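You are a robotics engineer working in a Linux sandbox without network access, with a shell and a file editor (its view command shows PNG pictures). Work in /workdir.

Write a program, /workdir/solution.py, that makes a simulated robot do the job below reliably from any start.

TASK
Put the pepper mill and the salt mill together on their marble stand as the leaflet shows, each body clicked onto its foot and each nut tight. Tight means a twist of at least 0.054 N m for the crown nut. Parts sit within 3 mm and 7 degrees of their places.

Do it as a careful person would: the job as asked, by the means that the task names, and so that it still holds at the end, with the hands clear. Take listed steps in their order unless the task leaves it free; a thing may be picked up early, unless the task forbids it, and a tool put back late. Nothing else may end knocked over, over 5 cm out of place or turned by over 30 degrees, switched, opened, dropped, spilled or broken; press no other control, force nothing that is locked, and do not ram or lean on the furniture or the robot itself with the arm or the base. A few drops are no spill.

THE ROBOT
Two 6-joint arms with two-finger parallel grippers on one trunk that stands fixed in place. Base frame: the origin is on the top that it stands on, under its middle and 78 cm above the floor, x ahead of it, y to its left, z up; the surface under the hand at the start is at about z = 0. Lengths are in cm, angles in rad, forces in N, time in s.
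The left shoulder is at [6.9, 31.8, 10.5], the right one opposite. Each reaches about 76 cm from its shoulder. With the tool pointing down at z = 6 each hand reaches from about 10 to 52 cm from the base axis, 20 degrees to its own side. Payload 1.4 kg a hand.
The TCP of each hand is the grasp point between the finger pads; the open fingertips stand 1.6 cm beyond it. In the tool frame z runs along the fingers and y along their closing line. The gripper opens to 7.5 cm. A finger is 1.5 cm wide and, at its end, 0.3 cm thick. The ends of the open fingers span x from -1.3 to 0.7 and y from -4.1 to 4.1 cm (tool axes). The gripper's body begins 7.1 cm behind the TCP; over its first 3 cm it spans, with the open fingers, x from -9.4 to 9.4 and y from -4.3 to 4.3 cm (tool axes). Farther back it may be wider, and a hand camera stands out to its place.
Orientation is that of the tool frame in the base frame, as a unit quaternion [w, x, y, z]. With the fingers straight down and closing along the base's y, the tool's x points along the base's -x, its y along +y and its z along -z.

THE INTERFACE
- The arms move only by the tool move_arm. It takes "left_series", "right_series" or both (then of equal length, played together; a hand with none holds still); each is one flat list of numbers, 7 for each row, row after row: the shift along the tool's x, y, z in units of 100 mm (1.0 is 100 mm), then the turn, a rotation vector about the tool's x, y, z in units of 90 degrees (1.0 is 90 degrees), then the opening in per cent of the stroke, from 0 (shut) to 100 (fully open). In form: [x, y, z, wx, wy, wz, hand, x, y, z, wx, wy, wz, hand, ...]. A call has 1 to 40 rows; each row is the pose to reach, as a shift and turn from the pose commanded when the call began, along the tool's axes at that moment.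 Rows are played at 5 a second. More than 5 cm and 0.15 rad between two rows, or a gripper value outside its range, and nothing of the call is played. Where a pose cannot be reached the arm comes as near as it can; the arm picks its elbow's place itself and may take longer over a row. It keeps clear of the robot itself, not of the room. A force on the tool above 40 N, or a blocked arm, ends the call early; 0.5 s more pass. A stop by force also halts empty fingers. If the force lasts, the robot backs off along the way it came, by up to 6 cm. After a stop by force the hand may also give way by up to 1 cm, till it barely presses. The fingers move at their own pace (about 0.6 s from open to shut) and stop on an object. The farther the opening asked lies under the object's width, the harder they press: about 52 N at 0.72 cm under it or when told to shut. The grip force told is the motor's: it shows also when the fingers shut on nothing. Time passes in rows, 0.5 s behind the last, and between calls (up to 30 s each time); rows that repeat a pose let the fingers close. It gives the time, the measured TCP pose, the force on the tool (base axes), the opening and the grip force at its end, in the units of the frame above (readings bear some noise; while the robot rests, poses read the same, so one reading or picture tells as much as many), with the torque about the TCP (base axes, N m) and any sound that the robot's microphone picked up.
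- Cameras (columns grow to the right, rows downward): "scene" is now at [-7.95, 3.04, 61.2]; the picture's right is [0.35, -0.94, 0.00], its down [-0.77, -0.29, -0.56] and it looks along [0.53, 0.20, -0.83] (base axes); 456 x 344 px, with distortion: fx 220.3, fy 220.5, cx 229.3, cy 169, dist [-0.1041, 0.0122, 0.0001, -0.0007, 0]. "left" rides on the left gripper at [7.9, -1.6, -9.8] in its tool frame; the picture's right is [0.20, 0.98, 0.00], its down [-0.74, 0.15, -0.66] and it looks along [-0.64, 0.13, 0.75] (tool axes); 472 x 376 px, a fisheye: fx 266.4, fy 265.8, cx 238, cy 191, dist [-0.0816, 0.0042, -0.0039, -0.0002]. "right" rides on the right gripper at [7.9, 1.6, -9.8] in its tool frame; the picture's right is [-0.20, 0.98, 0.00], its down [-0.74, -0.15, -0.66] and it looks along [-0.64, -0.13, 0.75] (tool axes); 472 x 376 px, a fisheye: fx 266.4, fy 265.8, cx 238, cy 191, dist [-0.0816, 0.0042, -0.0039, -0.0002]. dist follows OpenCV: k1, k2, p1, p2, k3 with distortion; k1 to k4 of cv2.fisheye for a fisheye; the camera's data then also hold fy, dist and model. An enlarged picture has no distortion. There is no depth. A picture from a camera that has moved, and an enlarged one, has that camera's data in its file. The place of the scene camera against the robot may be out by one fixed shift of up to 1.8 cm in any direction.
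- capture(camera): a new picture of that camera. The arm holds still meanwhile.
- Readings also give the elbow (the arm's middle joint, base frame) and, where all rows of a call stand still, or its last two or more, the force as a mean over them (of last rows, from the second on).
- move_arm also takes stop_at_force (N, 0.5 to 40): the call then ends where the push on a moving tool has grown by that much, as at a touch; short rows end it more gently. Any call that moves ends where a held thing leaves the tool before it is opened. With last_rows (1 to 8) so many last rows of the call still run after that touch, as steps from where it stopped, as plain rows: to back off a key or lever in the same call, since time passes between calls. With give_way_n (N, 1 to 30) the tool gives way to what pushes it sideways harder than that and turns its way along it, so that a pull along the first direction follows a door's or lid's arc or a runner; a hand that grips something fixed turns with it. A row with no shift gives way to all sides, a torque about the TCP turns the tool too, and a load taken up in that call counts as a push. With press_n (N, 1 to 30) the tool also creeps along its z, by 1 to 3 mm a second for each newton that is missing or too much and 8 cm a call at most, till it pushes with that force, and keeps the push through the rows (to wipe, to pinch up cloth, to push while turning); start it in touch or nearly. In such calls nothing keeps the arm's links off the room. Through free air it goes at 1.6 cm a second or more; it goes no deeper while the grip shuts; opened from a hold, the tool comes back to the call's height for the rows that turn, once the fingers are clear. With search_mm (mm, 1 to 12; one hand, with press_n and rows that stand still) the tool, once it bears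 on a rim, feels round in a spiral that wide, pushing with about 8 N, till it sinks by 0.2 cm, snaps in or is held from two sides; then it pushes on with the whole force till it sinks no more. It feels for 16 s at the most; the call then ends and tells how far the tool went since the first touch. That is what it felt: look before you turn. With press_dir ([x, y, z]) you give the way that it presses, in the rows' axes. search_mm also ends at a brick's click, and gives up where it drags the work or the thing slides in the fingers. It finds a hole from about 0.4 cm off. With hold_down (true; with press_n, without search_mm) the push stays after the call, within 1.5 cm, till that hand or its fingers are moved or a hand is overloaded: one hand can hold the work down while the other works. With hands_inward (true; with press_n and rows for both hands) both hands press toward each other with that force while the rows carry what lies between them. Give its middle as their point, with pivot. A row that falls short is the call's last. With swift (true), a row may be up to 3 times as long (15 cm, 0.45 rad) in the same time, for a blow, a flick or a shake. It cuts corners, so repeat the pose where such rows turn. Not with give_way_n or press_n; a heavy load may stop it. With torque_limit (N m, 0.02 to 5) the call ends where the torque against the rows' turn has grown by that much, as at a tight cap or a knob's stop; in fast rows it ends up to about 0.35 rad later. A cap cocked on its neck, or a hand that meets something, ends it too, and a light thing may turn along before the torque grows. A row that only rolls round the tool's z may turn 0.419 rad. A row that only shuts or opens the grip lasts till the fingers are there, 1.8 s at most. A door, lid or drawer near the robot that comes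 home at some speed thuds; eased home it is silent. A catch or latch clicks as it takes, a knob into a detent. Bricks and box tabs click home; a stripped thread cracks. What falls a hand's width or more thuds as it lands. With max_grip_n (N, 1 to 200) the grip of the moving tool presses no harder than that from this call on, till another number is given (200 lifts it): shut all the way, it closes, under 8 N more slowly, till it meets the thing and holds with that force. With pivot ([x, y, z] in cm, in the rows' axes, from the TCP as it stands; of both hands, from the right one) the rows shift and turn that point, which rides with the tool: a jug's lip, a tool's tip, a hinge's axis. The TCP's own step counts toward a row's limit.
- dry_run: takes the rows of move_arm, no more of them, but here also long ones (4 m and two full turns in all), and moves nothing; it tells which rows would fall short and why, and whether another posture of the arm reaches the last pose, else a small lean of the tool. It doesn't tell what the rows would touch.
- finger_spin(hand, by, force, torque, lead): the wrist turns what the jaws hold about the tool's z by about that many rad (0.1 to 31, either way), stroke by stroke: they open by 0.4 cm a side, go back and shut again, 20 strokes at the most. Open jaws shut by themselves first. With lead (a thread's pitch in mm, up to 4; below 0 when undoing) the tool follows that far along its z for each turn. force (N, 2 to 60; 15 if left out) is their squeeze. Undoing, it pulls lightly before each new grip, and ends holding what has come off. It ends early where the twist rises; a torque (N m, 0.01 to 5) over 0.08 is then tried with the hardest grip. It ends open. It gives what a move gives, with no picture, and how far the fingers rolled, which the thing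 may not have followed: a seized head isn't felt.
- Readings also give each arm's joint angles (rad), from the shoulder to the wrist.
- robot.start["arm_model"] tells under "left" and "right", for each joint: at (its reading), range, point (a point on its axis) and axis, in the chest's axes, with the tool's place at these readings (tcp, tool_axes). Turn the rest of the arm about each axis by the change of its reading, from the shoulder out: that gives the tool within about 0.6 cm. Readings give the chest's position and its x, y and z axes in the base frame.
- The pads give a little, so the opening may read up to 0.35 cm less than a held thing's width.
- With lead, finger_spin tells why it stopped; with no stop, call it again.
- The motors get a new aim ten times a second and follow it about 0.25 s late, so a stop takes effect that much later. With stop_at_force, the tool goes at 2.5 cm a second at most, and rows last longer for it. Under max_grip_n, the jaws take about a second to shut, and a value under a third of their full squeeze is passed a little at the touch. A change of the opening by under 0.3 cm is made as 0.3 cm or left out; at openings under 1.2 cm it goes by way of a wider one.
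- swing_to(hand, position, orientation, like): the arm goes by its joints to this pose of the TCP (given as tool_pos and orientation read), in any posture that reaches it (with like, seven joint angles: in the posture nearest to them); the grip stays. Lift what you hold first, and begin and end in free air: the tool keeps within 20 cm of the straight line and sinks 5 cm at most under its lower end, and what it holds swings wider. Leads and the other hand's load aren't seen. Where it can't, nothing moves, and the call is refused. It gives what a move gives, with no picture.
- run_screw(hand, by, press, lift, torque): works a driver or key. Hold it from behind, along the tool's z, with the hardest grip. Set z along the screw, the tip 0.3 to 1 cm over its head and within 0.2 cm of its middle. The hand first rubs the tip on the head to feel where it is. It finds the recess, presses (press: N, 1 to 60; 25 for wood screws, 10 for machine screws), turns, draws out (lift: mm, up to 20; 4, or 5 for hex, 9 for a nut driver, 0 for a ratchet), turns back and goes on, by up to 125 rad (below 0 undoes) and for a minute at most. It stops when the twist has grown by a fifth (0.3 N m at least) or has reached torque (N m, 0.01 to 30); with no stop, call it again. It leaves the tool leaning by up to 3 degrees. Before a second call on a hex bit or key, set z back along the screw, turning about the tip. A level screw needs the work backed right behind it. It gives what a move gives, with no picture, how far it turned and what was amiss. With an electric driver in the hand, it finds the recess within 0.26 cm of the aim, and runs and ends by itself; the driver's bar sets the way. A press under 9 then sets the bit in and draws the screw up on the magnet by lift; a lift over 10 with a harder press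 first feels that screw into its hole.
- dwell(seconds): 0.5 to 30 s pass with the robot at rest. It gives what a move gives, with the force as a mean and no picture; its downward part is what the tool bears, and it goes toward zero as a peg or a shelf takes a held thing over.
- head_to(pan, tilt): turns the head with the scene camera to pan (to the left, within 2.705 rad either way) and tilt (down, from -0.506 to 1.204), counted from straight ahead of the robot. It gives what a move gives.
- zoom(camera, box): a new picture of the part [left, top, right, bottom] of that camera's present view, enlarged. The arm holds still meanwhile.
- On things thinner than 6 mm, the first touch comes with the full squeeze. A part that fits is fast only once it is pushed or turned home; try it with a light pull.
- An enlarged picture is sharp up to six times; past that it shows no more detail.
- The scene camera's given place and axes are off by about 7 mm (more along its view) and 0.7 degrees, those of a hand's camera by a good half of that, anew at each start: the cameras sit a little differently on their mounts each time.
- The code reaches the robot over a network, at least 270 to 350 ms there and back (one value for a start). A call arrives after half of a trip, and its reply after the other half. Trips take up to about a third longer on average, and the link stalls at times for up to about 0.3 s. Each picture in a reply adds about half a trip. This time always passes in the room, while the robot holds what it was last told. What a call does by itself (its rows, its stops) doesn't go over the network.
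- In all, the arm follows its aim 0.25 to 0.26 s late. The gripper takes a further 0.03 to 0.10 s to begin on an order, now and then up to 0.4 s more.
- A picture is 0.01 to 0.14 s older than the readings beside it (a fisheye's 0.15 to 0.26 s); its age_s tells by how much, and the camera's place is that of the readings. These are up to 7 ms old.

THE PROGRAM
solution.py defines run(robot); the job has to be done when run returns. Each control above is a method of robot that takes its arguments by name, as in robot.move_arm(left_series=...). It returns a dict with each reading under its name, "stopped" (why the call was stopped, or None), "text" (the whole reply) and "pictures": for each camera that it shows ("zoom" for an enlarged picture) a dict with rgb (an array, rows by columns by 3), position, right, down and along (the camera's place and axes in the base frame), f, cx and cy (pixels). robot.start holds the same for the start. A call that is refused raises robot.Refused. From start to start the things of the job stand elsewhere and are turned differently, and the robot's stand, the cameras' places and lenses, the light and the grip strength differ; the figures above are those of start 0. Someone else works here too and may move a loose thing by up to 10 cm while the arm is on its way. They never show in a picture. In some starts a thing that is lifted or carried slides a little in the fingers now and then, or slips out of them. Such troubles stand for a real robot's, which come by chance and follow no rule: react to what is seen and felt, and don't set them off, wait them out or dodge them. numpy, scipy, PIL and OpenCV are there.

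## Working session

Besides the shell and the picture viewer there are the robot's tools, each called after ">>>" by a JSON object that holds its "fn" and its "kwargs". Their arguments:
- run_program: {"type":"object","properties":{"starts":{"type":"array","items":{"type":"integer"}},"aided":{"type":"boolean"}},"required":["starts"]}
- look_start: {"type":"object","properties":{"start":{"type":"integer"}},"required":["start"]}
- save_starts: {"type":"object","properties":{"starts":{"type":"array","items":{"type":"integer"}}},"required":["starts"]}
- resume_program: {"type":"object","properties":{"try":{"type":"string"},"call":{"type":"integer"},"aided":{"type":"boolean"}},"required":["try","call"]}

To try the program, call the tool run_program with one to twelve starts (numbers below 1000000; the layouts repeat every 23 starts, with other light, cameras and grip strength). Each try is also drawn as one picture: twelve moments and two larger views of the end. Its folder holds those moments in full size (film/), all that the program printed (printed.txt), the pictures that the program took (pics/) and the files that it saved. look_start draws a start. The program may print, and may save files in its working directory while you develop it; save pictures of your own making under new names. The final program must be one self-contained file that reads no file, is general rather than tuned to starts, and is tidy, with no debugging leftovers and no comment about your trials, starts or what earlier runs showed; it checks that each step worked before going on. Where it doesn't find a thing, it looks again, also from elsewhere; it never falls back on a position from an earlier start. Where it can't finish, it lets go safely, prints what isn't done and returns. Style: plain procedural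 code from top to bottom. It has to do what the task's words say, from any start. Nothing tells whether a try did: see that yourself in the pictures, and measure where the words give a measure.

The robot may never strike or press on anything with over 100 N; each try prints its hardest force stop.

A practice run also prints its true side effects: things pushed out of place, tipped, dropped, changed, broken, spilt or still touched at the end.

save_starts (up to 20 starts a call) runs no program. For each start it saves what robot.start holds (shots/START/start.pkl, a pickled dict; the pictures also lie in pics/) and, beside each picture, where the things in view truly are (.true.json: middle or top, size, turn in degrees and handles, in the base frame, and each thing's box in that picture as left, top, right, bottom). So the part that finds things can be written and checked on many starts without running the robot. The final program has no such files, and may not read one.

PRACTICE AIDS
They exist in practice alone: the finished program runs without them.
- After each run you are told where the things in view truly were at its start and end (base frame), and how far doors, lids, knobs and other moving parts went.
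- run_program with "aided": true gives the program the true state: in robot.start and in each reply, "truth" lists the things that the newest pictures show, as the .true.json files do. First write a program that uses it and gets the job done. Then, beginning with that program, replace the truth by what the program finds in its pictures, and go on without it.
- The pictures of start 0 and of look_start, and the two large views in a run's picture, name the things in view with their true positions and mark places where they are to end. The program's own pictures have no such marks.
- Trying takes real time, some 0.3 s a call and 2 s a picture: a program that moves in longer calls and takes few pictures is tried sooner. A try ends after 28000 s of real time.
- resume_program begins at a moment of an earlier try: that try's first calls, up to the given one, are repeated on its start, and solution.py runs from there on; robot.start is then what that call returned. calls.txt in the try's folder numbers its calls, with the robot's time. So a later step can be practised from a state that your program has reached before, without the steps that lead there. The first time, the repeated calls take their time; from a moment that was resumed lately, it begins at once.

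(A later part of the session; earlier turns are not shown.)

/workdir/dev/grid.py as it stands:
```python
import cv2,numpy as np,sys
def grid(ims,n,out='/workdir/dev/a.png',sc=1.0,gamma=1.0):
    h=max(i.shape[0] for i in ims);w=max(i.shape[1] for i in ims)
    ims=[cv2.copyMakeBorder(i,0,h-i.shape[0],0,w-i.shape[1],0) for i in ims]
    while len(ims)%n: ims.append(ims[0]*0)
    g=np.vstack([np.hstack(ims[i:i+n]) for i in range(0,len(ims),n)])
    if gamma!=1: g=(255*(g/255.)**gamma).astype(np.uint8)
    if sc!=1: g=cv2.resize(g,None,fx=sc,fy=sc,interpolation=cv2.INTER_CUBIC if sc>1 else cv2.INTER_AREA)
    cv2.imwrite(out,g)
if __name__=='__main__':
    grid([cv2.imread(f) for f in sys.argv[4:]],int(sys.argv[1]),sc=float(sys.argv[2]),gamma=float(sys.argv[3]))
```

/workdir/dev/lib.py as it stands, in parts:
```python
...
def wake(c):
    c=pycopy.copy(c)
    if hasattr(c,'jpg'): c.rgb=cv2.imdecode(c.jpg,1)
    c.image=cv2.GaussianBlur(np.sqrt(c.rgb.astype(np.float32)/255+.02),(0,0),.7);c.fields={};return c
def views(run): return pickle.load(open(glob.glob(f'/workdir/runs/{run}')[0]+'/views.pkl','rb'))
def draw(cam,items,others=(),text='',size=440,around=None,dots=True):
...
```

>>> {"fn": "run_program", "kwargs": {"starts": [16,19,20,23,25,26,27,28,30,31,32,34], "aided": true}}

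```text
start 16: the program ran to its end; ended at 338 s after 174 calls; force stops 0; side effects: none; picture: runs/023_start16/film.png
truly, at the start (base frame, cm): pepper mill foot middle [35.0, 51.2, 4.6], turned -90.0 degrees; silver cone shaft middle [44.5, 43.8, 10.6], turned -90.0 degrees; silver burr ring middle [26.0, 59.7, 4.9], turned -90.0 degrees; pepper mill head middle [43.5, 59.4, 5.3], turned -90.0 degrees; salt mill foot middle [26.5, 15.7, 4.6], turned -90.0 degrees; white cone shaft middle [35.7, 15.0, 10.6], turned -90.0 degrees; white burr ring middle [26.5, 24.7, 4.9], turned -90.0 degrees; mill spring middle [28.5, 48.2, 5.0], turned -90.0 degrees; salt mill head middle [35.0, 59.4, 5.3], turned -90.0 degrees; pepper mill body middle [43.5, 51.2, 7.7], turned -90.0 degrees; crown nut middle [23.3, 53.7, 4.4], turned -90.0 degrees; salt mill body middle [43.5, 15.0, 7.7], turned -90.0 degrees; crown nut middle [23.3, 48.2, 4.4], turned -90.0 degrees; potato piece middle [40.7, -33.4, 3.4], turned -87.0 degrees; potato piece middle [45.7, -33.1, 3.7], turned -82.0 degrees; potato piece middle [43.9, -31.0, 2.3], turned -92.0 degrees
truly, at the end (base frame, cm): pepper mill foot middle [38.2, 44.2, 4.6], turned -100.0 degrees; silver cone shaft middle [44.5, 43.8, 10.6], turned -90.0 degrees; silver burr ring middle [26.0, 59.7, 4.9], turned -90.0 degrees; pepper mill head middle [40.8, 58.0, 5.3], turned -89.0 degrees; salt mill foot middle [26.5, 15.7, 4.6], turned -90.0 degrees; white cone shaft middle [32.6, 25.2, 5.5], turned -80.0 degrees; white burr ring middle [33.1, 27.5, 5.2], turned -89.0 degrees; mill spring middle [32.8, 48.7, 4.2], turned -44.0 degrees; salt mill head middle [35.0, 59.4, 5.3], turned -90.0 degrees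; pepper mill body middle [43.5, 51.2, 7.7], turned -90.0 degrees; crown nut middle [23.3, 53.7, 4.4], turned -90.0 degrees; salt mill body middle [43.5, 15.0, 7.7], turned -90.0 degrees; crown nut middle [24.8, 47.7, 4.4], turned -92.0 degrees; potato piece middle [40.7, -33.4, 3.4], turned -87.0 degrees; potato piece middle [45.7, -33.1, 3.7], turned -82.0 degrees; potato piece middle [43.9, -31.0, 2.3], turned -92.0 degrees

start 19: the program ran to its end; ended at 363 s after 188 calls; force stops 0; side effects: saltmill head on the floor; picture: runs/023_start19/film.png
truly, at the start (base frame, cm): pepper mill foot middle [30.0, 46.2, 4.6], turned -90.0 degrees; silver cone shaft middle [39.5, 38.8, 10.6], turned -90.0 degrees; silver burr ring middle [21.0, 54.7, 4.9], turned -90.0 degrees; mill spring middle [23.5, 48.7, 5.0], turned -90.0 degrees; pepper mill head middle [38.5, 54.4, 5.3], turned -90.0 degrees; salt mill foot middle [21.5, 10.7, 4.6], turned -90.0 degrees; white cone shaft middle [30.7, 10.0, 10.6], turned -90.0 degrees; white burr ring middle [21.5, 19.7, 4.9], turned -90.0 degrees; mill spring middle [23.5, 43.2, 5.0], turned -90.0 degrees; salt mill head middle [30.0, 54.4, 5.3], turned -90.0 degrees; pepper mill body middle [38.5, 46.2, 7.7], turned -90.0 degrees; crown nut middle [18.3, 48.7, 4.4], turned -90.0 degrees; salt mill body middle [38.5, 10.0, 7.7], turned -90.0 degrees; crown nut middle [18.3, 43.2, 4.4], turned -90.0 degrees; small glass bowl middle [42.1, -26.6, 2.1], turned -90.0 degrees; pepper mill head middle [50.8, -29.0, 16.0], turned to 0.0 degrees (shut 0.0, open 360.0)
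truly, at the end (base frame, cm): pepper mill foot middle [30.0, 46.2, 4.6], turned -90.0 degrees; silver cone shaft middle [39.5, 38.8, 10.6], turned -90.0 degrees; silver burr ring middle [21.0, 54.7, 4.9], turned -90.0 degrees; mill spring middle [23.5, 48.7, 5.0], turned -90.0 degrees; pepper mill head middle [38.5, 54.4, 5.3], turned -90.0 degrees; salt mill foot middle [30.7, 17.4, 6.7], turned -111.0 degrees; white cone shaft middle [30.7, 10.0, 10.6], turned -90.0 degrees; white burr ring middle [25.2, 21.3, 4.9], turned -124.0 degrees; mill spring middle [26.1, 41.0, 5.0], turned -98.0 degrees; salt mill head middle [29.8, 167.2, -76.3], turned -43.0 degrees; pepper mill body middle [38.5, 46.2, 7.7], turned -90.0 degrees; crown nut middle [31.5, 41.1, 4.4], turned -106.0 degrees; salt mill body middle [38.1, 12.4, 7.7], turned -80.0 degrees; crown nut middle [18.3, 43.2, 4.4], turned -90.0 degrees; small glass bowl middle [42.1, -26.6, 2.1], turned -90.0 degrees; pepper mill head middle [50.8, -29.0, 16.0], turned to 0.0 degrees (shut 0.0, open 360.0)
truly, parts that move: pepper mill head turns from 0 (shut) to 360 (open) degrees: 0 at the start, 0 to 0 on the way, 0 at the end

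start 20: the program ran to its end; ended at 372 s after 191 calls; force stops 0; side effects: none; picture: runs/023_start20/film.png
truly, at the start (base frame, cm): pepper mill foot middle [35.0, 51.2, 4.6], turned -90.0 degrees; silver cone shaft middle [44.6, 43.8, 10.6], turned -86.0 degrees; silver burr ring middle [26.0, 59.7, 4.9], turned -90.0 degrees; mill spring middle [28.5, 53.7, 5.0], turned -90.0 degrees; pepper mill head middle [43.5, 59.4, 5.3], turned -90.0 degrees; salt mill foot middle [26.5, 15.7, 4.6], turned -90.0 degrees; white cone shaft middle [35.7, 15.0, 10.6], turned -90.0 degrees; white burr ring middle [26.5, 24.7, 4.9], turned -90.0 degrees; mill spring middle [28.5, 48.2, 5.0], turned -90.0 degrees; salt mill head middle [35.0, 59.4, 5.3], turned -90.0 degrees; pepper mill body middle [43.5, 51.2, 7.7], turned -90.0 degrees; crown nut middle [23.3, 53.7, 4.4], turned -90.0 degrees; salt mill body middle [43.5, 15.0, 7.7], turned -90.0 degrees; crown nut middle [23.3, 48.2, 4.4], turned -90.0 degrees; potato piece middle [40.7, -33.4, 3.4], turned -87.0 degrees; potato piece middle [45.7, -33.1, 3.7], turned -82.0 degrees
truly, at the end (base frame, cm): pepper mill foot middle [35.1, 51.3, 4.6], turned -90.0 degrees; silver cone shaft middle [44.5, 43.8, 10.6], turned 34.0 degrees; silver burr ring middle [28.7, 55.5, 4.9], turned -106.0 degrees; mill spring middle [30.6, 50.9, 4.2], turned -81.0 degrees; pepper mill head middle [44.5, 55.9, 5.3], turned -90.0 degrees; salt mill foot middle [26.5, 15.7, 4.6], turned -90.0 degrees; white cone shaft middle [35.7, 15.0, 10.6], turned -90.0 degrees; white burr ring middle [26.5, 24.7, 4.9], turned -90.0 degrees; mill spring middle [28.5, 48.2, 5.0], turned -90.0 degrees; salt mill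 head middle [35.0, 59.4, 5.3], turned -90.0 degrees; pepper mill body middle [43.5, 51.0, 7.7], turned -90.0 degrees; crown nut middle [26.2, 52.2, 4.4], turned -92.0 degrees; salt mill body middle [43.5, 15.0, 7.7], turned -90.0 degrees; crown nut middle [23.3, 48.2, 4.4], turned -90.0 degrees; potato piece middle [40.7, -33.4, 3.4], turned -87.0 degrees; potato piece middle [45.7, -33.1, 3.7], turned -82.0 degrees

start 23: the program ran to its end; ended at 349 s after 190 calls; force stops 0; side effects: none; picture: runs/023_start23/film.png
truly, at the start (base frame, cm): pepper mill foot middle [35.0, 51.2, 4.6], turned -90.0 degrees; silver cone shaft middle [44.5, 43.8, 10.6], turned -90.0 degrees; silver burr ring middle [26.0, 59.7, 4.9], turned -90.0 degrees; pepper mill head middle [43.5, 59.4, 5.3], turned -90.0 degrees; salt mill foot middle [26.5, 15.7, 4.6], turned -90.0 degrees; white cone shaft middle [35.7, 15.0, 10.6], turned -90.0 degrees; white burr ring middle [26.5, 24.7, 4.9], turned -90.0 degrees; mill spring middle [28.5, 48.2, 5.0], turned -90.0 degrees; salt mill head middle [35.0, 59.4, 5.3], turned -90.0 degrees; pepper mill body middle [43.5, 51.2, 7.7], turned -90.0 degrees; crown nut middle [23.3, 53.7, 4.4], turned -90.0 degrees; salt mill body middle [43.5, 15.0, 7.7], turned -90.0 degrees; crown nut middle [23.3, 48.2, 4.4], turned -90.0 degrees; potato piece middle [40.7, -33.4, 3.4], turned -87.0 degrees; potato piece middle [45.7, -33.1, 3.7], turned -82.0 degrees; potato piece middle [43.9, -31.0, 2.3], turned -92.0 degrees
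truly, at the end (base frame, cm): pepper mill foot middle [35.0, 51.2, 4.6], turned -90.0 degrees; silver cone shaft middle [44.6, 43.8, 10.6], turned -91.0 degrees; silver burr ring middle [25.8, 59.2, 4.9], turned -91.0 degrees; mill spring middle [35.0, 43.5, 4.2], turned -77.0 degrees; pepper mill head middle [43.5, 59.4, 5.3], turned -90.0 degrees; salt mill foot middle [26.7, 15.6, 4.6], turned -90.0 degrees; white cone shaft middle [45.9, 22.0, 4.2], turned 118.0 degrees; white burr ring middle [26.5, 24.7, 4.9], turned -90.0 degrees; mill spring middle [28.5, 48.2, 5.0], turned -90.0 degrees; salt mill head middle [41.1, 43.2, 5.5], turned -136.0 degrees; pepper mill body middle [43.5, 51.2, 7.7], turned -90.0 degrees; crown nut middle [23.3, 53.7, 4.4], turned -90.0 degrees; salt mill body middle [43.5, 15.0, 7.7], turned -90.0 degrees; crown nut middle [30.1, 44.9, 4.4], turned -98.0 degrees; potato piece middle [40.7, -33.4, 3.4], turned -87.0 degrees; potato piece middle [45.7, -33.1, 3.7], turned -82.0 degrees

start 25: the program ran to its end; ended at 349 s after 190 calls; force stops 0; side effects: none; picture: runs/023_start25/film.png
truly, at the start (base frame, cm): pepper mill foot middle [30.0, 56.2, 4.6], turned -90.0 degrees; silver cone shaft middle [39.5, 48.8, 10.6], turned -90.0 degrees; silver burr ring middle [21.0, 64.7, 4.9], turned -90.0 degrees; pepper mill head middle [38.5, 64.4, 5.3], turned -90.0 degrees; salt mill foot middle [21.5, 20.7, 4.6], turned -90.0 degrees; white cone shaft middle [30.7, 20.0, 10.6], turned -90.0 degrees; white burr ring middle [21.5, 29.7, 4.9], turned -90.0 degrees; salt mill head middle [30.0, 64.4, 5.3], turned -90.0 degrees; pepper mill body middle [38.5, 56.2, 7.7], turned -90.0 degrees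; salt mill body middle [38.5, 20.0, 7.7], turned -90.0 degrees; crown nut middle [18.3, 53.2, 4.4], turned -90.0 degrees; potato piece middle [40.7, -28.1, 3.7], turned -82.0 degrees; potato piece middle [41.1, -32.0, 3.9], turned -90.0 degrees; potato piece middle [38.3, -32.7, 3.3], turned -90.0 degrees; wooden bowl middle [36.8, -32.9, 4.2], turned -90.0 degrees; potato piece middle [35.7, -28.4, 3.4], turned -87.0 degrees
truly, at the end (base frame, cm): pepper mill foot middle [29.9, 56.0, 4.6], turned -90.0 degrees; silver cone shaft middle [39.5, 48.8, 10.6], turned -90.0 degrees; pepper mill head middle [39.8, 65.5, 5.3], turned -87.0 degrees; salt mill foot middle [21.5, 20.7, 4.6], turned -90.0 degrees; white cone shaft middle [23.4, 28.9, 4.3], turned -163.0 degrees; white burr ring middle [21.4, 29.7, 4.9], turned -90.0 degrees; salt mill head middle [30.0, 64.4, 5.3], turned -90.0 degrees; pepper mill body middle [38.5, 56.2, 7.7], turned -90.0 degrees; salt mill body middle [38.5, 20.0, 7.7], turned -90.0 degrees; potato piece middle [40.7, -28.1, 3.7], turned -82.0 degrees; potato piece middle [41.1, -32.0, 3.9], turned -90.0 degrees; potato piece middle [38.3, -32.7, 3.3], turned -90.0 degrees; wooden bowl middle [36.8, -32.9, 4.2], turned -90.0 degrees; potato piece middle [35.7, -28.4, 3.4], turned -87.0 degrees; potato piece middle [37.2, -30.7, 2.9], turned -97.0 degrees; potato piece middle [41.9, -25.8, 2.5], turned -91.0 degrees

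start 26: the program ran to its end; ended at 356 s after 188 calls; force stops 0; side effects: none; picture: runs/023_start26/film.png
truly, at the start (base frame, cm): pepper mill foot middle [35.0, 51.2, 4.6], turned -90.0 degrees; silver cone shaft middle [44.5, 43.8, 10.6], turned -92.0 degrees; silver burr ring middle [26.0, 59.7, 4.9], turned -90.0 degrees; mill spring middle [28.5, 53.7, 5.0], turned -90.0 degrees; pepper mill head middle [43.5, 59.4, 5.3], turned -90.0 degrees; salt mill foot middle [26.5, 15.7, 4.6], turned -90.0 degrees; white cone shaft middle [35.7, 15.0, 10.6], turned -90.0 degrees; white burr ring middle [26.5, 24.7, 4.9], turned -90.0 degrees; mill spring middle [28.5, 48.2, 5.0], turned -90.0 degrees; salt mill head middle [35.0, 59.4, 5.3], turned -90.0 degrees; pepper mill body middle [43.5, 51.2, 7.7], turned -90.0 degrees; crown nut middle [23.3, 53.7, 4.4], turned -90.0 degrees; salt mill body middle [43.5, 15.0, 7.7], turned -90.0 degrees; crown nut middle [23.3, 48.2, 4.4], turned -90.0 degrees; potato piece middle [40.7, -33.4, 3.4], turned -87.0 degrees; potato piece middle [45.7, -33.1, 3.7], turned -82.0 degrees
truly, at the end (base frame, cm): pepper mill foot middle [35.0, 51.2, 4.6], turned -90.0 degrees; silver cone shaft middle [44.5, 43.8, 10.6], turned -92.0 degrees; silver burr ring middle [26.0, 59.7, 4.9], turned -90.0 degrees; mill spring middle [28.5, 53.7, 5.0], turned -90.0 degrees; pepper mill head middle [44.2, 60.0, 5.3], turned -93.0 degrees; salt mill foot middle [30.3, 16.6, 4.6], turned -92.0 degrees; white cone shaft middle [27.6, 19.7, 4.3], turned -101.0 degrees; white burr ring middle [33.0, 26.6, 4.9], turned -72.0 degrees; mill spring middle [29.4, 47.6, 5.0], turned -92.0 degrees; salt mill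 head middle [35.0, 59.4, 5.3], turned -90.0 degrees; pepper mill body middle [43.5, 51.2, 7.7], turned -90.0 degrees; crown nut middle [25.1, 53.0, 4.4], turned -92.0 degrees; salt mill body middle [43.5, 15.0, 7.7], turned -90.0 degrees; crown nut middle [23.3, 48.2, 4.4], turned -90.0 degrees; potato piece middle [40.7, -33.4, 3.4], turned -87.0 degrees; potato piece middle [45.7, -33.1, 3.7], turned -82.0 degrees

start 27: the program ran to its end; ended at 351 s after 188 calls; force stops 0; side effects: none; picture: runs/023_start27/film.png
truly, at the start (base frame, cm): pepper mill foot middle [35.0, 51.2, 4.6], turned -90.0 degrees; silver cone shaft middle [44.5, 43.8, 10.6], turned -90.0 degrees; silver burr ring middle [26.0, 59.7, 4.9], turned -90.0 degrees; mill spring middle [28.5, 53.7, 5.0], turned -90.0 degrees; pepper mill head middle [43.5, 59.4, 5.3], turned -90.0 degrees; salt mill foot middle [26.5, 15.7, 4.6], turned -90.0 degrees; white cone shaft middle [35.7, 15.0, 10.6], turned -90.0 degrees; white burr ring middle [26.5, 24.7, 4.9], turned -90.0 degrees; mill spring middle [28.5, 48.2, 5.0], turned -90.0 degrees; salt mill head middle [35.0, 59.4, 5.3], turned -90.0 degrees; pepper mill body middle [43.5, 51.2, 7.7], turned -90.0 degrees; crown nut middle [23.3, 53.7, 4.4], turned -90.0 degrees; salt mill body middle [43.5, 15.0, 7.7], turned -90.0 degrees; crown nut middle [23.3, 48.2, 4.4], turned -90.0 degrees; potato piece middle [40.7, -33.4, 3.4], turned -87.0 degrees; potato piece middle [45.7, -33.1, 3.7], turned -82.0 degrees
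truly, at the end (base frame, cm): pepper mill foot middle [35.0, 51.2, 4.6], turned -90.0 degrees; silver cone shaft middle [44.6, 43.8, 10.6], turned -89.0 degrees; silver burr ring middle [25.0, 58.4, 4.9], turned -93.0 degrees; mill spring middle [30.8, 52.1, 5.0], turned -96.0 degrees; pepper mill head middle [44.9, 60.6, 5.3], turned -93.0 degrees; salt mill foot middle [26.7, 15.6, 4.6], turned -90.0 degrees; white cone shaft middle [35.7, 15.0, 10.6], turned -90.0 degrees; white burr ring middle [26.5, 24.7, 4.9], turned -90.0 degrees; mill spring middle [28.5, 48.2, 5.0], turned -90.0 degrees; salt mill head middle [35.0, 59.4, 5.3], turned -90.0 degrees; pepper mill body middle [38.7, 47.3, 6.1], turned -16.0 degrees; crown nut middle [32.7, 48.3, 4.5], turned -21.0 degrees; salt mill body middle [43.5, 15.0, 7.7], turned -90.0 degrees; crown nut middle [23.3, 48.2, 4.4], turned -90.0 degrees; potato piece middle [40.7, -33.4, 3.4], turned -87.0 degrees; potato piece middle [45.7, -33.1, 3.7], turned -82.0 degrees

start 28: the program ran to its end; ended at 350 s after 191 calls; force stops 0; side effects: none; picture: runs/023_start28/film.png
truly, at the start (base frame, cm): pepper mill foot middle [35.0, 51.2, 4.6], turned -90.0 degrees; silver cone shaft middle [44.5, 43.8, 10.6], turned -90.0 degrees; silver burr ring middle [26.0, 59.7, 4.9], turned -90.0 degrees; mill spring middle [28.5, 53.7, 5.0], turned -90.0 degrees; pepper mill head middle [43.5, 59.4, 5.3], turned -90.0 degrees; salt mill foot middle [26.5, 15.7, 4.6], turned -90.0 degrees; white cone shaft middle [35.7, 15.0, 10.6], turned -90.0 degrees; white burr ring middle [26.5, 24.7, 4.9], turned -90.0 degrees; mill spring middle [28.5, 48.2, 5.0], turned -90.0 degrees; salt mill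 head middle [35.0, 59.4, 5.3], turned -90.0 degrees; pepper mill body middle [43.5, 51.2, 7.7], turned -90.0 degrees; crown nut middle [23.3, 53.7, 4.4], turned -90.0 degrees; salt mill body middle [43.5, 15.0, 7.7], turned -90.0 degrees; crown nut middle [23.3, 48.2, 4.4], turned -90.0 degrees; potato piece middle [40.7, -33.4, 3.4], turned -87.0 degrees; potato piece middle [45.7, -33.1, 3.7], turned -82.0 degrees
truly, at the end (base frame, cm): pepper mill foot middle [34.8, 51.0, 4.6], turned -90.0 degrees; silver cone shaft middle [44.5, 43.8, 10.6], turned -90.0 degrees; silver burr ring middle [27.9, 57.7, 4.9], turned -98.0 degrees; mill spring middle [28.5, 53.7, 5.0], turned -90.0 degrees; pepper mill head middle [43.5, 59.4, 5.3], turned -90.0 degrees; salt mill foot middle [26.5, 15.7, 4.6], turned -90.0 degrees; white cone shaft middle [35.7, 15.0, 10.6], turned -90.0 degrees; white burr ring middle [26.5, 24.7, 4.9], turned -90.0 degrees; mill spring middle [32.1, 45.4, 5.0], turned -101.0 degrees; salt mill head middle [35.1, 59.4, 5.3], turned -88.0 degrees; pepper mill body middle [43.5, 51.2, 7.7], turned -90.0 degrees; crown nut middle [23.3, 53.7, 4.4], turned -90.0 degrees; salt mill body middle [38.9, 15.4, 6.1], turned 3.0 degrees; crown nut middle [38.0, 42.1, 4.4], turned -103.0 degrees; potato piece middle [40.7, -33.4, 3.4], turned -87.0 degrees; potato piece middle [45.7, -33.1, 3.7], turned -82.0 degrees

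start 30: the program ran to its end; ended at 340 s after 179 calls; force stops 0; side effects: none; picture: runs/023_start30/film.png
truly, at the start (base frame, cm): pepper mill foot middle [30.0, 46.2, 4.6], turned -90.0 degrees; silver cone shaft middle [39.5, 40.6, 10.7], turned -91.0 degrees; silver burr ring middle [21.0, 54.7, 4.9], turned -90.0 degrees; mill spring middle [23.5, 48.7, 5.0], turned -90.0 degrees; pepper mill head middle [38.5, 54.4, 5.3], turned -90.0 degrees; salt mill foot middle [21.5, 10.7, 4.6], turned -90.0 degrees; white cone shaft middle [30.7, 10.0, 10.6], turned -90.0 degrees; white burr ring middle [21.5, 19.7, 4.9], turned -90.0 degrees; mill spring middle [23.5, 43.2, 5.0], turned -90.0 degrees; salt mill head middle [30.0, 54.4, 5.3], turned -90.0 degrees; pepper mill body middle [38.5, 46.2, 7.7], turned -90.0 degrees; crown nut middle [18.3, 48.7, 4.4], turned -90.0 degrees; salt mill body middle [38.5, 10.0, 7.7], turned -90.0 degrees; crown nut middle [18.3, 43.2, 4.4], turned -90.0 degrees; pepper mill head middle [50.8, -29.0, 16.0], turned to -0.0 degrees (shut 0.0, open 360.0); small glass bowl middle [42.1, -26.6, 2.1], turned -90.0 degrees
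truly, at the end (base frame, cm): pepper mill foot middle [30.0, 46.2, 4.6], turned -90.0 degrees; silver cone shaft middle [39.7, 41.5, 5.1], turned -31.0 degrees; silver burr ring middle [21.0, 54.7, 4.9], turned -90.0 degrees; mill spring middle [30.8, 42.3, 5.0], turned -127.0 degrees; pepper mill head middle [38.5, 54.4, 5.3], turned -90.0 degrees; salt mill foot middle [21.5, 10.7, 4.6], turned -90.0 degrees; white cone shaft middle [30.7, 10.0, 10.6], turned -90.0 degrees; white burr ring middle [25.4, 20.5, 4.9], turned -80.0 degrees; mill spring middle [23.5, 43.2, 5.0], turned -90.0 degrees; salt mill head middle [30.7, 55.3, 5.3], turned -90.0 degrees; pepper mill body middle [38.5, 46.2, 7.7], turned -90.0 degrees; crown nut middle [18.3, 48.7, 4.4], turned -90.0 degrees; salt mill body middle [38.5, 10.0, 7.7], turned -90.0 degrees; crown nut middle [25.7, 40.2, 4.5], turned 23.0 degrees; pepper mill head middle [50.8, -29.0, 16.0], turned to -0.0 degrees (shut 0.0, open 360.0); small glass bowl middle [42.1, -26.6, 2.1], turned -90.0 degrees
truly, parts that move: pepper mill head turns from 0 (shut) to 360 (open) degrees: -0 at the start, -0 to -0 on the way, -0 at the end

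start 31: the program ran to its end; ended at 372 s after 187 calls; force stops 0; side effects: none; picture: runs/023_start31/film.png
truly, at the start (base frame, cm): pepper mill foot middle [35.0, 41.2, 4.6], turned -90.0 degrees; silver cone shaft middle [44.5, 33.8, 10.6], turned -90.0 degrees; silver burr ring middle [26.0, 49.7, 4.9], turned -90.0 degrees; mill spring middle [28.5, 43.7, 5.0], turned -90.0 degrees; pepper mill head middle [43.5, 49.4, 5.3], turned -90.0 degrees; salt mill foot middle [26.5, 5.7, 4.6], turned -90.0 degrees; white cone shaft middle [35.7, 5.0, 10.6], turned -90.0 degrees; white burr ring middle [26.5, 14.7, 4.9], turned -90.0 degrees; mill spring middle [28.5, 38.2, 5.0], turned -90.0 degrees; salt mill head middle [35.0, 49.4, 5.3], turned -90.0 degrees; pepper mill body middle [43.5, 41.2, 7.7], turned -90.0 degrees; crown nut middle [23.3, 43.7, 4.4], turned -90.0 degrees; salt mill body middle [43.5, 5.0, 7.7], turned -90.0 degrees; crown nut middle [23.3, 38.2, 4.4], turned -90.0 degrees; butter wrapper middle [38.0, -31.1, 3.1], its own corners [[36.8, -29.0, 3.0], [35.9, -32.3, 3.1], [39.1, -33.2, 3.1], [40.0, -29.9, 3.0]], 100% lying open; small glass bowl middle [38.1, -30.9, 2.1], turned -90.0 degrees
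truly, at the end (base frame, cm): pepper mill foot middle [35.0, 41.2, 4.6], turned -90.0 degrees; silver cone shaft middle [44.5, 33.8, 10.6], turned -90.0 degrees; silver burr ring middle [26.0, 49.7, 4.9], turned -90.0 degrees; mill spring middle [28.5, 43.7, 5.0], turned -90.0 degrees; pepper mill head middle [43.6, 49.5, 5.3], turned -89.0 degrees; salt mill foot middle [33.0, 10.3, 5.6], turned -102.0 degrees; white cone shaft middle [39.5, 10.4, 5.6], turned 80.0 degrees; white burr ring middle [27.1, 14.7, 4.9], turned -88.0 degrees; mill spring middle [35.9, 38.0, 5.0], turned -150.0 degrees; salt mill head middle [35.0, 49.4, 5.3], turned -90.0 degrees; pepper mill body middle [43.5, 41.2, 7.7], turned -90.0 degrees; crown nut middle [23.3, 43.7, 4.4], turned -90.0 degrees; salt mill body middle [43.5, 5.0, 7.7], turned -90.0 degrees; crown nut middle [26.5, 30.0, 4.5], turned -58.0 degrees; butter wrapper middle [38.0, -31.1, 3.1], its own corners [[36.8, -29.0, 3.0], [35.9, -32.3, 3.1], [39.1, -33.2, 3.1], [40.0, -29.9, 3.0]], 100% lying open; small glass bowl middle [38.1, -30.9, 2.1], turned -90.0 degrees

start 32: the program ran to its end; ended at 355 s after 188 calls; force stops 0; side effects: none; picture: runs/023_start32/film.png
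truly, at the start (base frame, cm): pepper mill foot middle [35.0, 51.2, 4.6], turned -90.0 degrees; silver cone shaft middle [44.5, 43.8, 10.6], turned -90.0 degrees; silver burr ring middle [26.0, 59.7, 4.9], turned -90.0 degrees; mill spring middle [28.5, 53.7, 5.0], turned -90.0 degrees; pepper mill head middle [43.5, 59.4, 5.3], turned -90.0 degrees; salt mill foot middle [26.5, 15.7, 4.6], turned -90.0 degrees; white cone shaft middle [35.7, 15.0, 10.6], turned -90.0 degrees; white burr ring middle [26.5, 24.7, 4.9], turned -90.0 degrees; mill spring middle [28.5, 48.2, 5.0], turned -90.0 degrees; salt mill head middle [35.0, 59.4, 5.3], turned -90.0 degrees; pepper mill body middle [43.5, 51.2, 7.7], turned -90.0 degrees; crown nut middle [23.3, 53.7, 4.4], turned -90.0 degrees; salt mill body middle [43.5, 15.0, 7.7], turned -90.0 degrees; crown nut middle [23.3, 48.2, 4.4], turned -90.0 degrees; potato piece middle [40.7, -33.4, 3.4], turned -87.0 degrees; potato piece middle [45.7, -33.1, 3.7], turned -82.0 degrees
truly, at the end (base frame, cm): pepper mill foot middle [39.5, 34.9, 6.6], turned -117.0 degrees; silver cone shaft middle [44.5, 43.8, 10.6], turned -90.0 degrees; silver burr ring middle [26.0, 59.7, 4.9], turned -90.0 degrees; mill spring middle [28.5, 53.7, 5.0], turned -90.0 degrees; pepper mill head middle [43.5, 59.4, 5.3], turned -90.0 degrees; salt mill foot middle [26.5, 15.7, 4.6], turned -90.0 degrees; white cone shaft middle [35.7, 15.0, 10.6], turned -90.0 degrees; white burr ring middle [27.2, 24.6, 5.2], turned 76.0 degrees; mill spring middle [29.8, 47.3, 5.0], turned -94.0 degrees; salt mill head middle [36.2, 59.9, 5.3], turned -85.0 degrees; pepper mill body middle [50.8, 52.3, 4.6], turned -97.0 degrees; crown nut middle [23.3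, 53.7, 4.4], turned -90.0 degrees; salt mill body middle [43.5, 15.0, 7.7], turned -90.0 degrees; crown nut middle [32.5, 25.7, 4.5], turned 165.0 degrees; potato piece middle [40.7, -33.4, 3.4], turned -87.0 degrees; potato piece middle [45.7, -33.1, 3.7], turned -82.0 degrees

start 34: the program ran to its end; ended at 344 s after 187 calls; force stops 0; side effects: none; picture: runs/023_start34/film.png
truly, at the start (base frame, cm): pepper mill foot middle [30.0, 51.2, 4.6], turned -90.0 degrees; silver cone shaft middle [39.5, 43.8, 10.6], turned -86.0 degrees; silver burr ring middle [21.0, 59.7, 4.9], turned -90.0 degrees; mill spring middle [23.5, 53.7, 5.0], turned -90.0 degrees; pepper mill head middle [38.5, 59.4, 5.3], turned -90.0 degrees; salt mill foot middle [21.5, 15.7, 4.6], turned -90.0 degrees; white cone shaft middle [30.7, 15.0, 10.6], turned -90.0 degrees; white burr ring middle [21.5, 24.7, 4.9], turned -90.0 degrees; mill spring middle [23.5, 48.2, 5.0], turned -90.0 degrees; salt mill head middle [30.0, 59.4, 5.3], turned -90.0 degrees; pepper mill body middle [38.5, 51.2, 7.7], turned -90.0 degrees; crown nut middle [18.3, 53.7, 4.4], turned -90.0 degrees; salt mill body middle [38.5, 15.0, 7.7], turned -90.0 degrees; crown nut middle [18.3, 48.2, 4.4], turned -90.0 degrees; small glass bowl middle [42.1, -21.6, 2.1], turned -90.0 degrees; butter wrapper middle [33.0, -21.1, 3.1], its own corners [[31.8, -19.0, 3.0], [30.9, -22.3, 3.1], [34.1, -23.2, 3.1], [35.0, -19.9, 3.0]], 100% lying open
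truly, at the end (base frame, cm): pepper mill foot middle [32.8, 46.0, 4.6], turned -100.0 degrees; silver cone shaft middle [30.3, 34.4, 6.1], turned -82.0 degrees; silver burr ring middle [37.8, 47.7, 4.9], turned 116.0 degrees; mill spring middle [23.5, 53.7, 5.0], turned -90.0 degrees; pepper mill head middle [38.5, 59.4, 5.3], turned -90.0 degrees; salt mill foot middle [21.5, 15.7, 4.6], turned -90.0 degrees; white cone shaft middle [30.7, 15.0, 10.6], turned -90.0 degrees; white burr ring middle [21.5, 24.7, 4.9], turned -90.0 degrees; mill spring middle [29.8, 42.8, 5.0], turned -111.0 degrees; salt mill head middle [33.1, 41.2, 5.8], turned -61.0 degrees; pepper mill body middle [38.6, 51.7, 7.7], turned -90.0 degrees; crown nut middle [18.3, 53.7, 4.4], turned -90.0 degrees; salt mill body middle [38.5, 15.0, 7.7], turned -90.0 degrees; crown nut middle [20.0, 48.2, 4.4], turned -92.0 degrees; small glass bowl middle [42.1, -21.6, 2.1], turned -90.0 degrees; butter wrapper middle [33.0, -21.1, 3.1], its own corners [[31.8, -19.0, 3.0], [30.9, -22.3, 3.1], [34.1, -23.2, 3.1], [35.0, -19.9, 3.0]], 100% lying open
```

```bash
cd /workdir; for d in runs/023_start*; do echo "== $d"; grep -E "DROP|LANDED|trouble|Trace|PRINT|survey " $d/trace.txt | sed -E 's/mill //g; s/\[[0-9]+ [0-9]+s\] //' | awk '/^survey/{print $1,$2;next} /^DROP/{printf "%s -> ", $0;next}{print}' | sed -E "s/DROP the //; s/LANDED [a-z]+ //; s/'//g; s/ +/ /g" | cut -c1-230; done
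```

```text
== runs/023_start16
survey 14
salt nut row 4 at [-13.09 16.35 8.17] from [-16.77 17.71] -> [(crown nut, [23.3, 53.7, 4.4], 0), (crown nut, [24.8, 47.7, 4.4], 0)]
pepper foot row 8 at [-1.08 11.55 11.8 ] from [-4.81 20.78] -> [(pepper foot, [38.2, 44.2, 4.6], 0), (salt foot, [26.5, 15.7, 4.6], 0)]
salt spring row 4 at [-7.22 14.19 9.74] from [-11.07 17.91] -> [(spring, [32.8, 48.7, 4.2], 90), (spring, [28.5, 53.7, 5.0], 0)]
salt ring row 8 at [-1.88 -3.64 17.21] from [-13.1 -5.58] -> [(silver burr ring, [26.0, 59.7, 4.9], 0), (white burr ring, [33.1, 26.7, 5.2], 90), (spring, [32.8, 48.7, 4.2], 90), (spring, [28.5, 53.7, 5.0], 0)]
trouble the pepper head is not where it was
salt shaft row 6 at [-0.35 -5.11 14.4 ] from [ -3.62 -15.14] -> [(silver cone shaft, [44.5, 43.8, 10.6], 0), (white cone shaft, [32.6, 25.2, 5.5], 103), (white burr ring, [33.1, 27.5, 5.2], 90), (spring, [32.8, 48.7, 4.2], 90)]
== runs/023_start19
survey 14
salt spring row 7 at [-7.16 13.12 9.83] from [-10.99 17.79] -> [(spring, [23.5, 48.7, 5.0], 0), (spring, [26.1, 41.0, 5.0], 0)]
salt ring row 8 at [-2.79 -3.97 16.11] from [-12.93 -5.36] -> [(silver burr ring, [21.0, 54.7, 4.9], 0), (spring, [23.5, 48.7, 5.0], 0), (white burr ring, [25.2, 21.3, 4.9], 180), (spring, [26.1, 41.0, 5.0], 0)]
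salt foot row 11 at [-1.11 -6.7 13.57] from [-13.12 -14.45] -> [(pepper foot, [30.0, 46.2, 4.6], 0), (salt foot, [30.7, 17.4, 6.7], 7), (white burr ring, [25.2, 21.3, 4.9], 180)]
pepper nut row 12 at [-0.85 8.05 17.84] from [-16.54 23.46] -> [(white burr ring, [25.2, 21.3, 4.9], 180), (crown nut, [31.5, 41.1, 4.4], 0), (crown nut, [18.3, 43.2, 4.4], 0)]
salt head row 13 at [ 1.1 18.09 18.6 ] from [-4.74 29.14] -> [(pepper head, [38.5, 54.4, 5.3], 0), (white burr ring, [25.2, 21.3, 4.9], 180), (salt head, [29.8, 167.2, -76.3], 180)]
salt body row 5 at [ 3.1 -9.44 15.52] from [ 4.02 -15.2 ] -> [(white burr ring, [25.2, 21.3, 4.9], 180), (salt head, [29.8, 167.2, -76.3], 180), (pepper body, [38.5, 46.2, 7.7], 0), (salt body, [38.1, 12.4, 7.7], 0)]
== runs/023_start20
survey 14
pepper head row 9 at [ 3.54 21.87 17.87] from [ 3.9 29.21] -> [(pepper head, [44.5, 55.9, 5.3], 0), (salt head, [35.0, 59.4, 5.3], 0)]
pepper foot row 2 at [-4.6 20.9 9.72] from [-4.59 20.9 ] -> [(pepper foot, [35.1, 51.3, 4.6], 0), (salt foot, [26.5, 15.7, 4.6], 0)]
salt nut row 5 at [-11.06 20.13 8.53] from [-16.55 23.45] -> [(crown nut, [26.2, 52.2, 4.4], 0), (crown nut, [23.3, 48.2, 4.4], 0)]
pepper spring row 5 at [-7.44 19.92 9.44] from [-11.01 23.5 ] -> [(spring, [30.6, 50.9, 4.2], 90), (spring, [28.5, 48.2, 5.0], 0)]
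pepper ring row 8 at [-8.88 23.92 9.14] from [-13.44 29.39] -> [(silver burr ring, [28.7, 55.5, 4.9], 0), (spring, [30.6, 50.9, 4.2], 90), (white burr ring, [26.5, 24.7, 4.9], 0), (spring, [28.5, 48.2, 5.0], 0)]
pepper shaft row 2 at [ 2.62 10.64 12.93] from [ 4.98 13.56] -> [(silver cone shaft, [44.5, 43.8, 10.6], 0), (spring, [30.6, 50.9, 4.2], 90), (white cone shaft, [35.7, 15.0, 10.6], 0)]
== runs/023_start23
survey 14
salt foot row 2 at [-13.56 -14.18 10.85] from [-13.22 -14.38] -> [(pepper foot, [35.0, 51.2, 4.6], 0), (salt foot, [26.7, 15.6, 4.6], 0)]
salt head row 15 at [ 0.99 9.69 18.76] from [-4.33 29.22] -> [(pepper head, [43.5, 59.4, 5.3], 0), (salt head, [41.1, 43.2, 5.5], 12)]
salt nut row 7 at [-7.31 12.43 11.69] from [-16.43 18.17] -> [(crown nut, [23.3, 53.7, 4.4], 0), (crown nut, [30.1, 44.9, 4.4], 0)]
pepper spring row 12 at [-1.96 11.07 15.8 ] from [-10.69 23.57] -> [(spring, [28.5, 48.2, 5.0], 0), (spring, [35.0, 43.5, 4.2], 90)]
pepper ring row 3 at [-11.43 27.29 7.4 ] from [-13.21 29.32] -> [(silver burr ring, [25.8, 59.2, 4.9], 0), (white burr ring, [26.5, 24.7, 4.9], 0), (spring, [28.5, 48.2, 5.0], 0), (spring, [35.0, 43.5, 4.2], 90)]
salt shaft row 1 at [ -3.99 -14.09 12.06] from [ -3.9 -15.22] -> [(silver cone shaft, [44.6, 43.8, 10.6], 0), (white cone shaft, [45.9, 22.0, 4.2], 96), (spring, [35.0, 43.5, 4.2], 90)]
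== runs/023_start25
survey 14
salt spring row 4 at [-7.27 14.7 9.24] from [-10.91 18.21] -> [(spring, [23.5, 58.7, 5.0], 0), (spring, [26.9, 53.7, 4.2], 90)]
pepper foot row 2 at [-4.59 20.8 10.65] from [-4.47 20.94] -> [(pepper foot, [29.9, 56.0, 4.6], 0), (salt foot, [21.5, 20.7, 4.6], 0), (spring, [26.6, 53.6, 4.2], 90)]
pepper ring row 17 at [-2.65 13.05 16.14] from [-13.23 29.56] -> [(silver burr ring, [30.9, 49.6, 4.9], 0), (white burr ring, [21.5, 29.7, 4.9], 0), (spring, [23.5, 58.7, 5.0], 0), (spring, [26.6, 53.6, 4.2], 90)]
pepper head row 4 at [ 3.26 29.37 14.25] from [ 4.06 29.08] -> [(pepper head, [39.8, 65.5, 5.3], 0), (salt head, [30.0, 64.4, 5.3], 0), (spring, [26.6, 53.6, 4.2], 90)]
salt nut row 2 at [-15.69 17.71 6.49] from [-16.53 18.02] -> [(crown nut, [18.2, 52.9, 4.4], 0), (spring, [26.6, 53.6, 4.2], 90), (crown nut, [18.3, 58.7, 4.4], 0)]
salt shaft row 3 at [ -2.04 -10.11 13.26] from [ -3.94 -15.07] -> [(silver cone shaft, [39.5, 48.8, 10.6], 0), (white cone shaft, [23.4, 28.9, 4.3], 94), (spring, [26.6, 53.6, 4.2], 90)]
== runs/023_start26
survey 14
salt spring row 3 at [-8.88 15.58 8.5 ] from [-11.08 18.05] -> [(spring, [28.5, 53.7, 5.0], 0), (spring, [29.4, 47.6, 5.0], 0)]
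salt ring row 6 at [-3.87 -3.48 14.38] from [-12.94 -5.46] -> [(silver burr ring, [26.0, 59.7, 4.9], 0), (spring, [28.5, 53.7, 5.0], 0), (white burr ring, [33.0, 26.6, 4.9], 0), (spring, [29.4, 47.6, 5.0], 0)]
pepper head row 7 at [ 4.23 27.39 16.66] from [ 3.89 29.01] -> [(pepper head, [44.2, 60.0, 5.3], 0), (salt head, [35.0, 59.4, 5.3], 0)]
pepper nut row 4 at [-12.43 21.71 8.28] from [-16.66 23.58] -> [(crown nut, [25.1, 53.0, 4.4], 0), (crown nut, [23.3, 48.2, 4.4], 0)]
salt foot row 7 at [ -5.88 -11.17 12.3 ] from [-13.03 -14.56] -> [(pepper foot, [35.0, 51.2, 4.6], 0), (salt foot, [30.6, 17.6, 4.6], 0)]
salt shaft row 5 at [-0.46 -5.31 14.26] from [ -3.66 -15.29] -> [(silver cone shaft, [44.5, 43.8, 10.6], 0), (white cone shaft, [27.6, 19.7, 4.3], 94)]
== runs/023_start27
survey 14
pepper nut row 12 at [-0.63 6.33 18.37] from [-16.84 23.44] -> [(crown nut, [39.9, 45.7, 4.5], 90), (crown nut, [23.3, 48.2, 4.4], 0)]
salt foot row 2 at [-13.24 -14.49 10.88] from [-13.01 -14.53] -> [(pepper foot, [35.0, 51.2, 4.6], 0), (salt foot, [26.7, 15.6, 4.6], 0), (crown nut, [39.9, 45.7, 4.5], 90)]
pepper ring row 2 at [-12.93 27.6 7.39] from [-13.75 29.11] -> [(silver burr ring, [25.0, 58.4, 4.9], 0), (spring, [28.5, 53.7, 5.0], 0), (white burr ring, [26.5, 24.7, 4.9], 0), (spring, [28.5, 48.2, 5.0], 0), (crown nut, [39.9, 
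pepper head row 6 at [ 3.59 27.76 17.07] from [ 3.76 28.98] -> [(pepper head, [44.9, 60.6, 5.3], 0), (salt head, [35.0, 59.4, 5.3], 0), (crown nut, [39.9, 45.7, 4.5], 90)]
pepper spring row 6 at [-7.28 19.11 9.74] from [-11.14 23.33] -> [(spring, [30.8, 52.1, 5.0], 0), (spring, [28.5, 48.2, 5.0], 0), (crown nut, [39.9, 45.7, 4.5], 90)]
pepper body row 8 at [ 3.22 20.55 21.83] from [ 3.73 21.17] -> [(pepper body, [38.7, 47.3, 6.1], 91), (crown nut, [32.7, 48.3, 4.5], 90), (salt body, [43.5, 15.0, 7.7], 0)]
== runs/023_start28
survey 14
pepper ring row 5 at [-9.34 25.55 8.38] from [-13.67 30.04] -> [(silver burr ring, [27.9, 57.7, 4.9], 0), (spring, [28.5, 53.7, 5.0], 0), (white burr ring, [26.5, 24.7, 4.9], 0), (spring, [28.5, 48.2, 5.0], 0)]
salt head row 3 at [-5.8 29.45 14.35] from [-4.88 29.27] -> [(pepper head, [43.5, 59.4, 5.3], 0), (salt head, [35.1, 59.4, 5.3], 0)]
salt spring row 5 at [-5.45 11.55 11.5 ] from [-11.07 18.03] -> [(spring, [28.5, 53.7, 5.0], 0), (spring, [32.1, 45.4, 5.0], 0)]
pepper nut row 7 at [-5.06 11.99 14.7 ] from [-16.72 18.04] -> [(crown nut, [23.3, 53.7, 4.4], 0), (crown nut, [38.0, 42.1, 4.4], 0)]
pepper foot row 1 at [-4.98 20.78 9.09] from [-4.79 21.06] -> [(pepper foot, [34.8, 51.0, 4.6], 0), (salt foot, [26.5, 15.7, 4.6], 0)]
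salt body row 8 at [ 0.54 -5.68 20.53] from [ 4.15 -15.16] -> [(pepper body, [43.5, 51.2, 7.7], 0), (salt body, [38.9, 15.4, 6.1], 91)]
== runs/023_start30
survey 14
salt ring row 5 at [-5.97 -3.96 13.34] from [-13.03 -5.37] -> [(silver burr ring, [21.0, 54.7, 4.9], 0), (spring, [23.5, 48.7, 5.0], 0), (white burr ring, [25.4, 20.5, 4.9], 0), (spring, [23.5, 43.2, 5.0], 0)]
pepper spring row 10 at [-3.07 14.18 13.91] from [-10.84 23.45] -> [(spring, [30.8, 42.3, 5.0], 0), (spring, [23.5, 43.2, 5.0], 0)]
salt head row 6 at [-4.66 29.27 17.91] from [-4.42 29.15] -> [(pepper head, [38.5, 54.4, 5.3], 0), (salt head, [30.7, 55.3, 5.3], 0)]
trouble the hand does not come to the pepper foot
pepper nut row 6 at [-8.75 15.61 12.36] from [-16.52 18.08] -> [(crown nut, [18.3, 48.7, 4.4], 0), (crown nut, [25.7, 40.2, 4.5], 90)]
pepper shaft row 7 at [ 3.31 11.37 13.24] from [ 5.01 13.54] -> [(silver cone shaft, [39.7, 41.5, 5.1], 90), (white cone shaft, [30.7, 10.0, 10.6], 0), (crown nut, [25.7, 40.2, 4.5], 90)]
== runs/023_start31
survey 14
salt spring row 10 at [-3.07 5.89 15.32] from [-10.94 18.1 ] -> [(spring, [28.5, 43.7, 5.0], 0), (spring, [35.9, 38.0, 5.0], 0)]
salt nut row 11 at [-8.51 10.8 12.16] from [-16.19 17.81] -> [(crown nut, [23.3, 43.7, 4.4], 0), (crown nut, [26.5, 30.0, 4.5], 90)]
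pepper head row 2 at [ 3.74 29.69 11.18] from [ 4. 29.22] -> [(pepper head, [43.6, 49.5, 5.3], 0), (salt head, [35.0, 49.4, 5.3], 0), (crown nut, [26.5, 30.0, 4.5], 90)]
salt foot row 9 at [-3.04 -8.22 11.96] from [-13.28 -14.57] -> [(pepper foot, [35.0, 41.2, 4.6], 0), (salt foot, [33.1, 10.4, 5.6], 29), (crown nut, [26.5, 30.0, 4.5], 90)]
salt ring row 1 at [-12.33 -4.31 7.04] from [-13.07 -5.53] -> [(silver burr ring, [26.0, 49.7, 4.9], 0), (spring, [28.5, 43.7, 5.0], 0), (salt foot, [33.1, 10.4, 5.6], 29), (white burr ring, [27.1, 14.7, 4.9], 0), (spring, [35.9, 
salt shaft row 2 at [ -2.84 -11.93 13.51] from [ -3.8 -15.37] -> [(silver cone shaft, [44.5, 33.8, 10.6], 0), (salt foot, [33.0, 10.3, 5.6], 29), (white cone shaft, [39.5, 10.4, 5.6], 81), (crown nut, [26.5, 30.0, 4.5], 90)]
== runs/023_start32
survey 14
pepper foot row 13 at [ 0.14 4.34 12.04] from [-4.66 21.03] -> [(pepper foot, [39.7, 34.8, 6.8], 5), (salt foot, [26.5, 15.7, 4.6], 0)]
salt head row 7 at [-5.07 28.27 17.43] from [-4.58 29.11] -> [(pepper head, [43.5, 59.4, 5.3], 0), (salt head, [36.2, 59.9, 5.3], 0)]
salt nut row 11 at [-1.07 0.86 17.09] from [-16.55 17.97] -> [(crown nut, [23.3, 53.7, 4.4], 0), (crown nut, [32.5, 25.7, 4.5], 90)]
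salt ring row 8 at [-1.96 -3.74 17.06] from [-13.16 -5.41] -> [(silver burr ring, [26.0, 59.7, 4.9], 0), (spring, [28.5, 53.7, 5.0], 0), (white burr ring, [27.2, 24.6, 5.2], 90), (spring, [28.5, 48.2, 5.0], 0), (crown nut, [32.5, 
salt spring row 4 at [-7.52 14.2 9.45] from [-11. 17.93] -> [(spring, [28.5, 53.7, 5.0], 0), (white burr ring, [27.2, 24.6, 5.2], 90), (spring, [29.8, 47.3, 5.0], 0), (crown nut, [32.5, 25.7, 4.5], 90)]
pepper body row 7 at [ 3.5 21.08 21.4 ] from [ 4.04 20.89] -> [(white burr ring, [27.2, 24.6, 5.2], 90), (pepper body, [50.8, 52.3, 4.6], 127), (salt body, [43.5, 15.0, 7.7], 0), (crown nut, [32.5, 25.7, 4.5], 90)]
== runs/023_start34
survey 14
salt head row 14 at [ 2. 13.31 19.08] from [-4.84 29.31] -> [(pepper head, [38.5, 59.4, 5.3], 0), (salt head, [33.4, 41.2, 5.8], 50)]
salt spring row 9 at [-4.02 9.95 12.2 ] from [-10.98 17.88] -> [(spring, [23.5, 53.7, 5.0], 0), (spring, [29.8, 42.8, 5.0], 0), (salt head, [33.4, 41.2, 5.8], 50)]
pepper ring row 19 at [-1.12 8.58 18.52] from [-13.3 29.23] -> [(silver burr ring, [37.8, 47.7, 4.9], 180), (spring, [23.5, 53.7, 5.0], 0), (white burr ring, [21.5, 24.7, 4.9], 0), (spring, [29.8, 42.8, 5.0], 0), (salt head, [33.1
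pepper nut row 4 at [-12.54 17.31 9.2 ] from [-16.63 17.97] -> [(silver burr ring, [37.8, 47.7, 4.9], 180), (salt head, [33.1, 41.2, 5.8], 51), (crown nut, [18.3, 53.7, 4.4], 0), (crown nut, [20.0, 48.2, 4.4], 0)]
pepper foot row 8 at [-1.66 11.19 10.17] from [-4.55 20.84] -> [(pepper foot, [32.8, 46.0, 4.6], 0), (silver burr ring, [37.8, 47.7, 4.9], 180), (salt foot, [21.5, 15.7, 4.6], 0), (salt head, [33.1, 41.2, 5.8], 52)]
pepper shaft row 5 at [-1.04 5.09 14. ] from [ 5.04 13.58] -> [(silver cone shaft, [30.3, 34.4, 6.1], 96), (silver burr ring, [37.8, 47.7, 4.9], 180), (white cone shaft, [30.7, 15.0, 10.6], 0), (salt head, [33.1, 41.2, 5.8], 52)]
```

```bash
cd /workdir; grep -B7 "does not come" runs/023_start30/trace.txt | cut -c1-200; cd dev; export OMP_NUM_THREADS=1; cat > dr0.py <<'E'
from lib import *
run,kind=sys.argv[1:3]
v=[v for v in views('023_start'+run) if v.fn=='drop' and v.key[1]==kind][0]
vars(S).update(pickle.loads(v.post))
montage([draw(wake(c),[],[],str(i),400) for i,c in enumerate(v.cams)],4)
E
python3 dr0.py 16 shaft
```

```text
[102 206s]    TEXT heard: thud
[118 229s] LANDED head [('pepper mill head', [38.5, 54.4, 5.3], 0), ('salt mill head', [30.7, 55.3, 5.3], 0)]
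[120 234s] sight foot d [ 0.03 -0.07  0.12] z 0.12 s 0.88 off [ 0.13 -0.09 -2.33] | E[-0.56 -0.6   0.18] y-90 t0 L-2.0
[122 237s] sight foot d [-0.02  0.06 -0.12] z 0.0 s 0.9 off [-0.05  0.28 -1.83] | E[-0.57 -0.54  0.06] y-90 t0 L-2.0
[124 239s] sight foot d [-0.13  0.21 -0.  ] z -0.0 s 0.9 off [-0.05  0.27 -1.82] | E[-0.7  -0.33  0.05] y-90 t0 L-2.0
[126 241s] sight foot d [-0.02  0.03 -0.01] z -0.02 s 0.89 off [-0.05  0.28 -1.8 ] | E[-0.72 -0.3   0.04] y-90 t0 L-2.0
[127 243s] == picked the pepper foot 6.77 heading -2
[127 243s] trouble the hand does not come to the pepper foot
```

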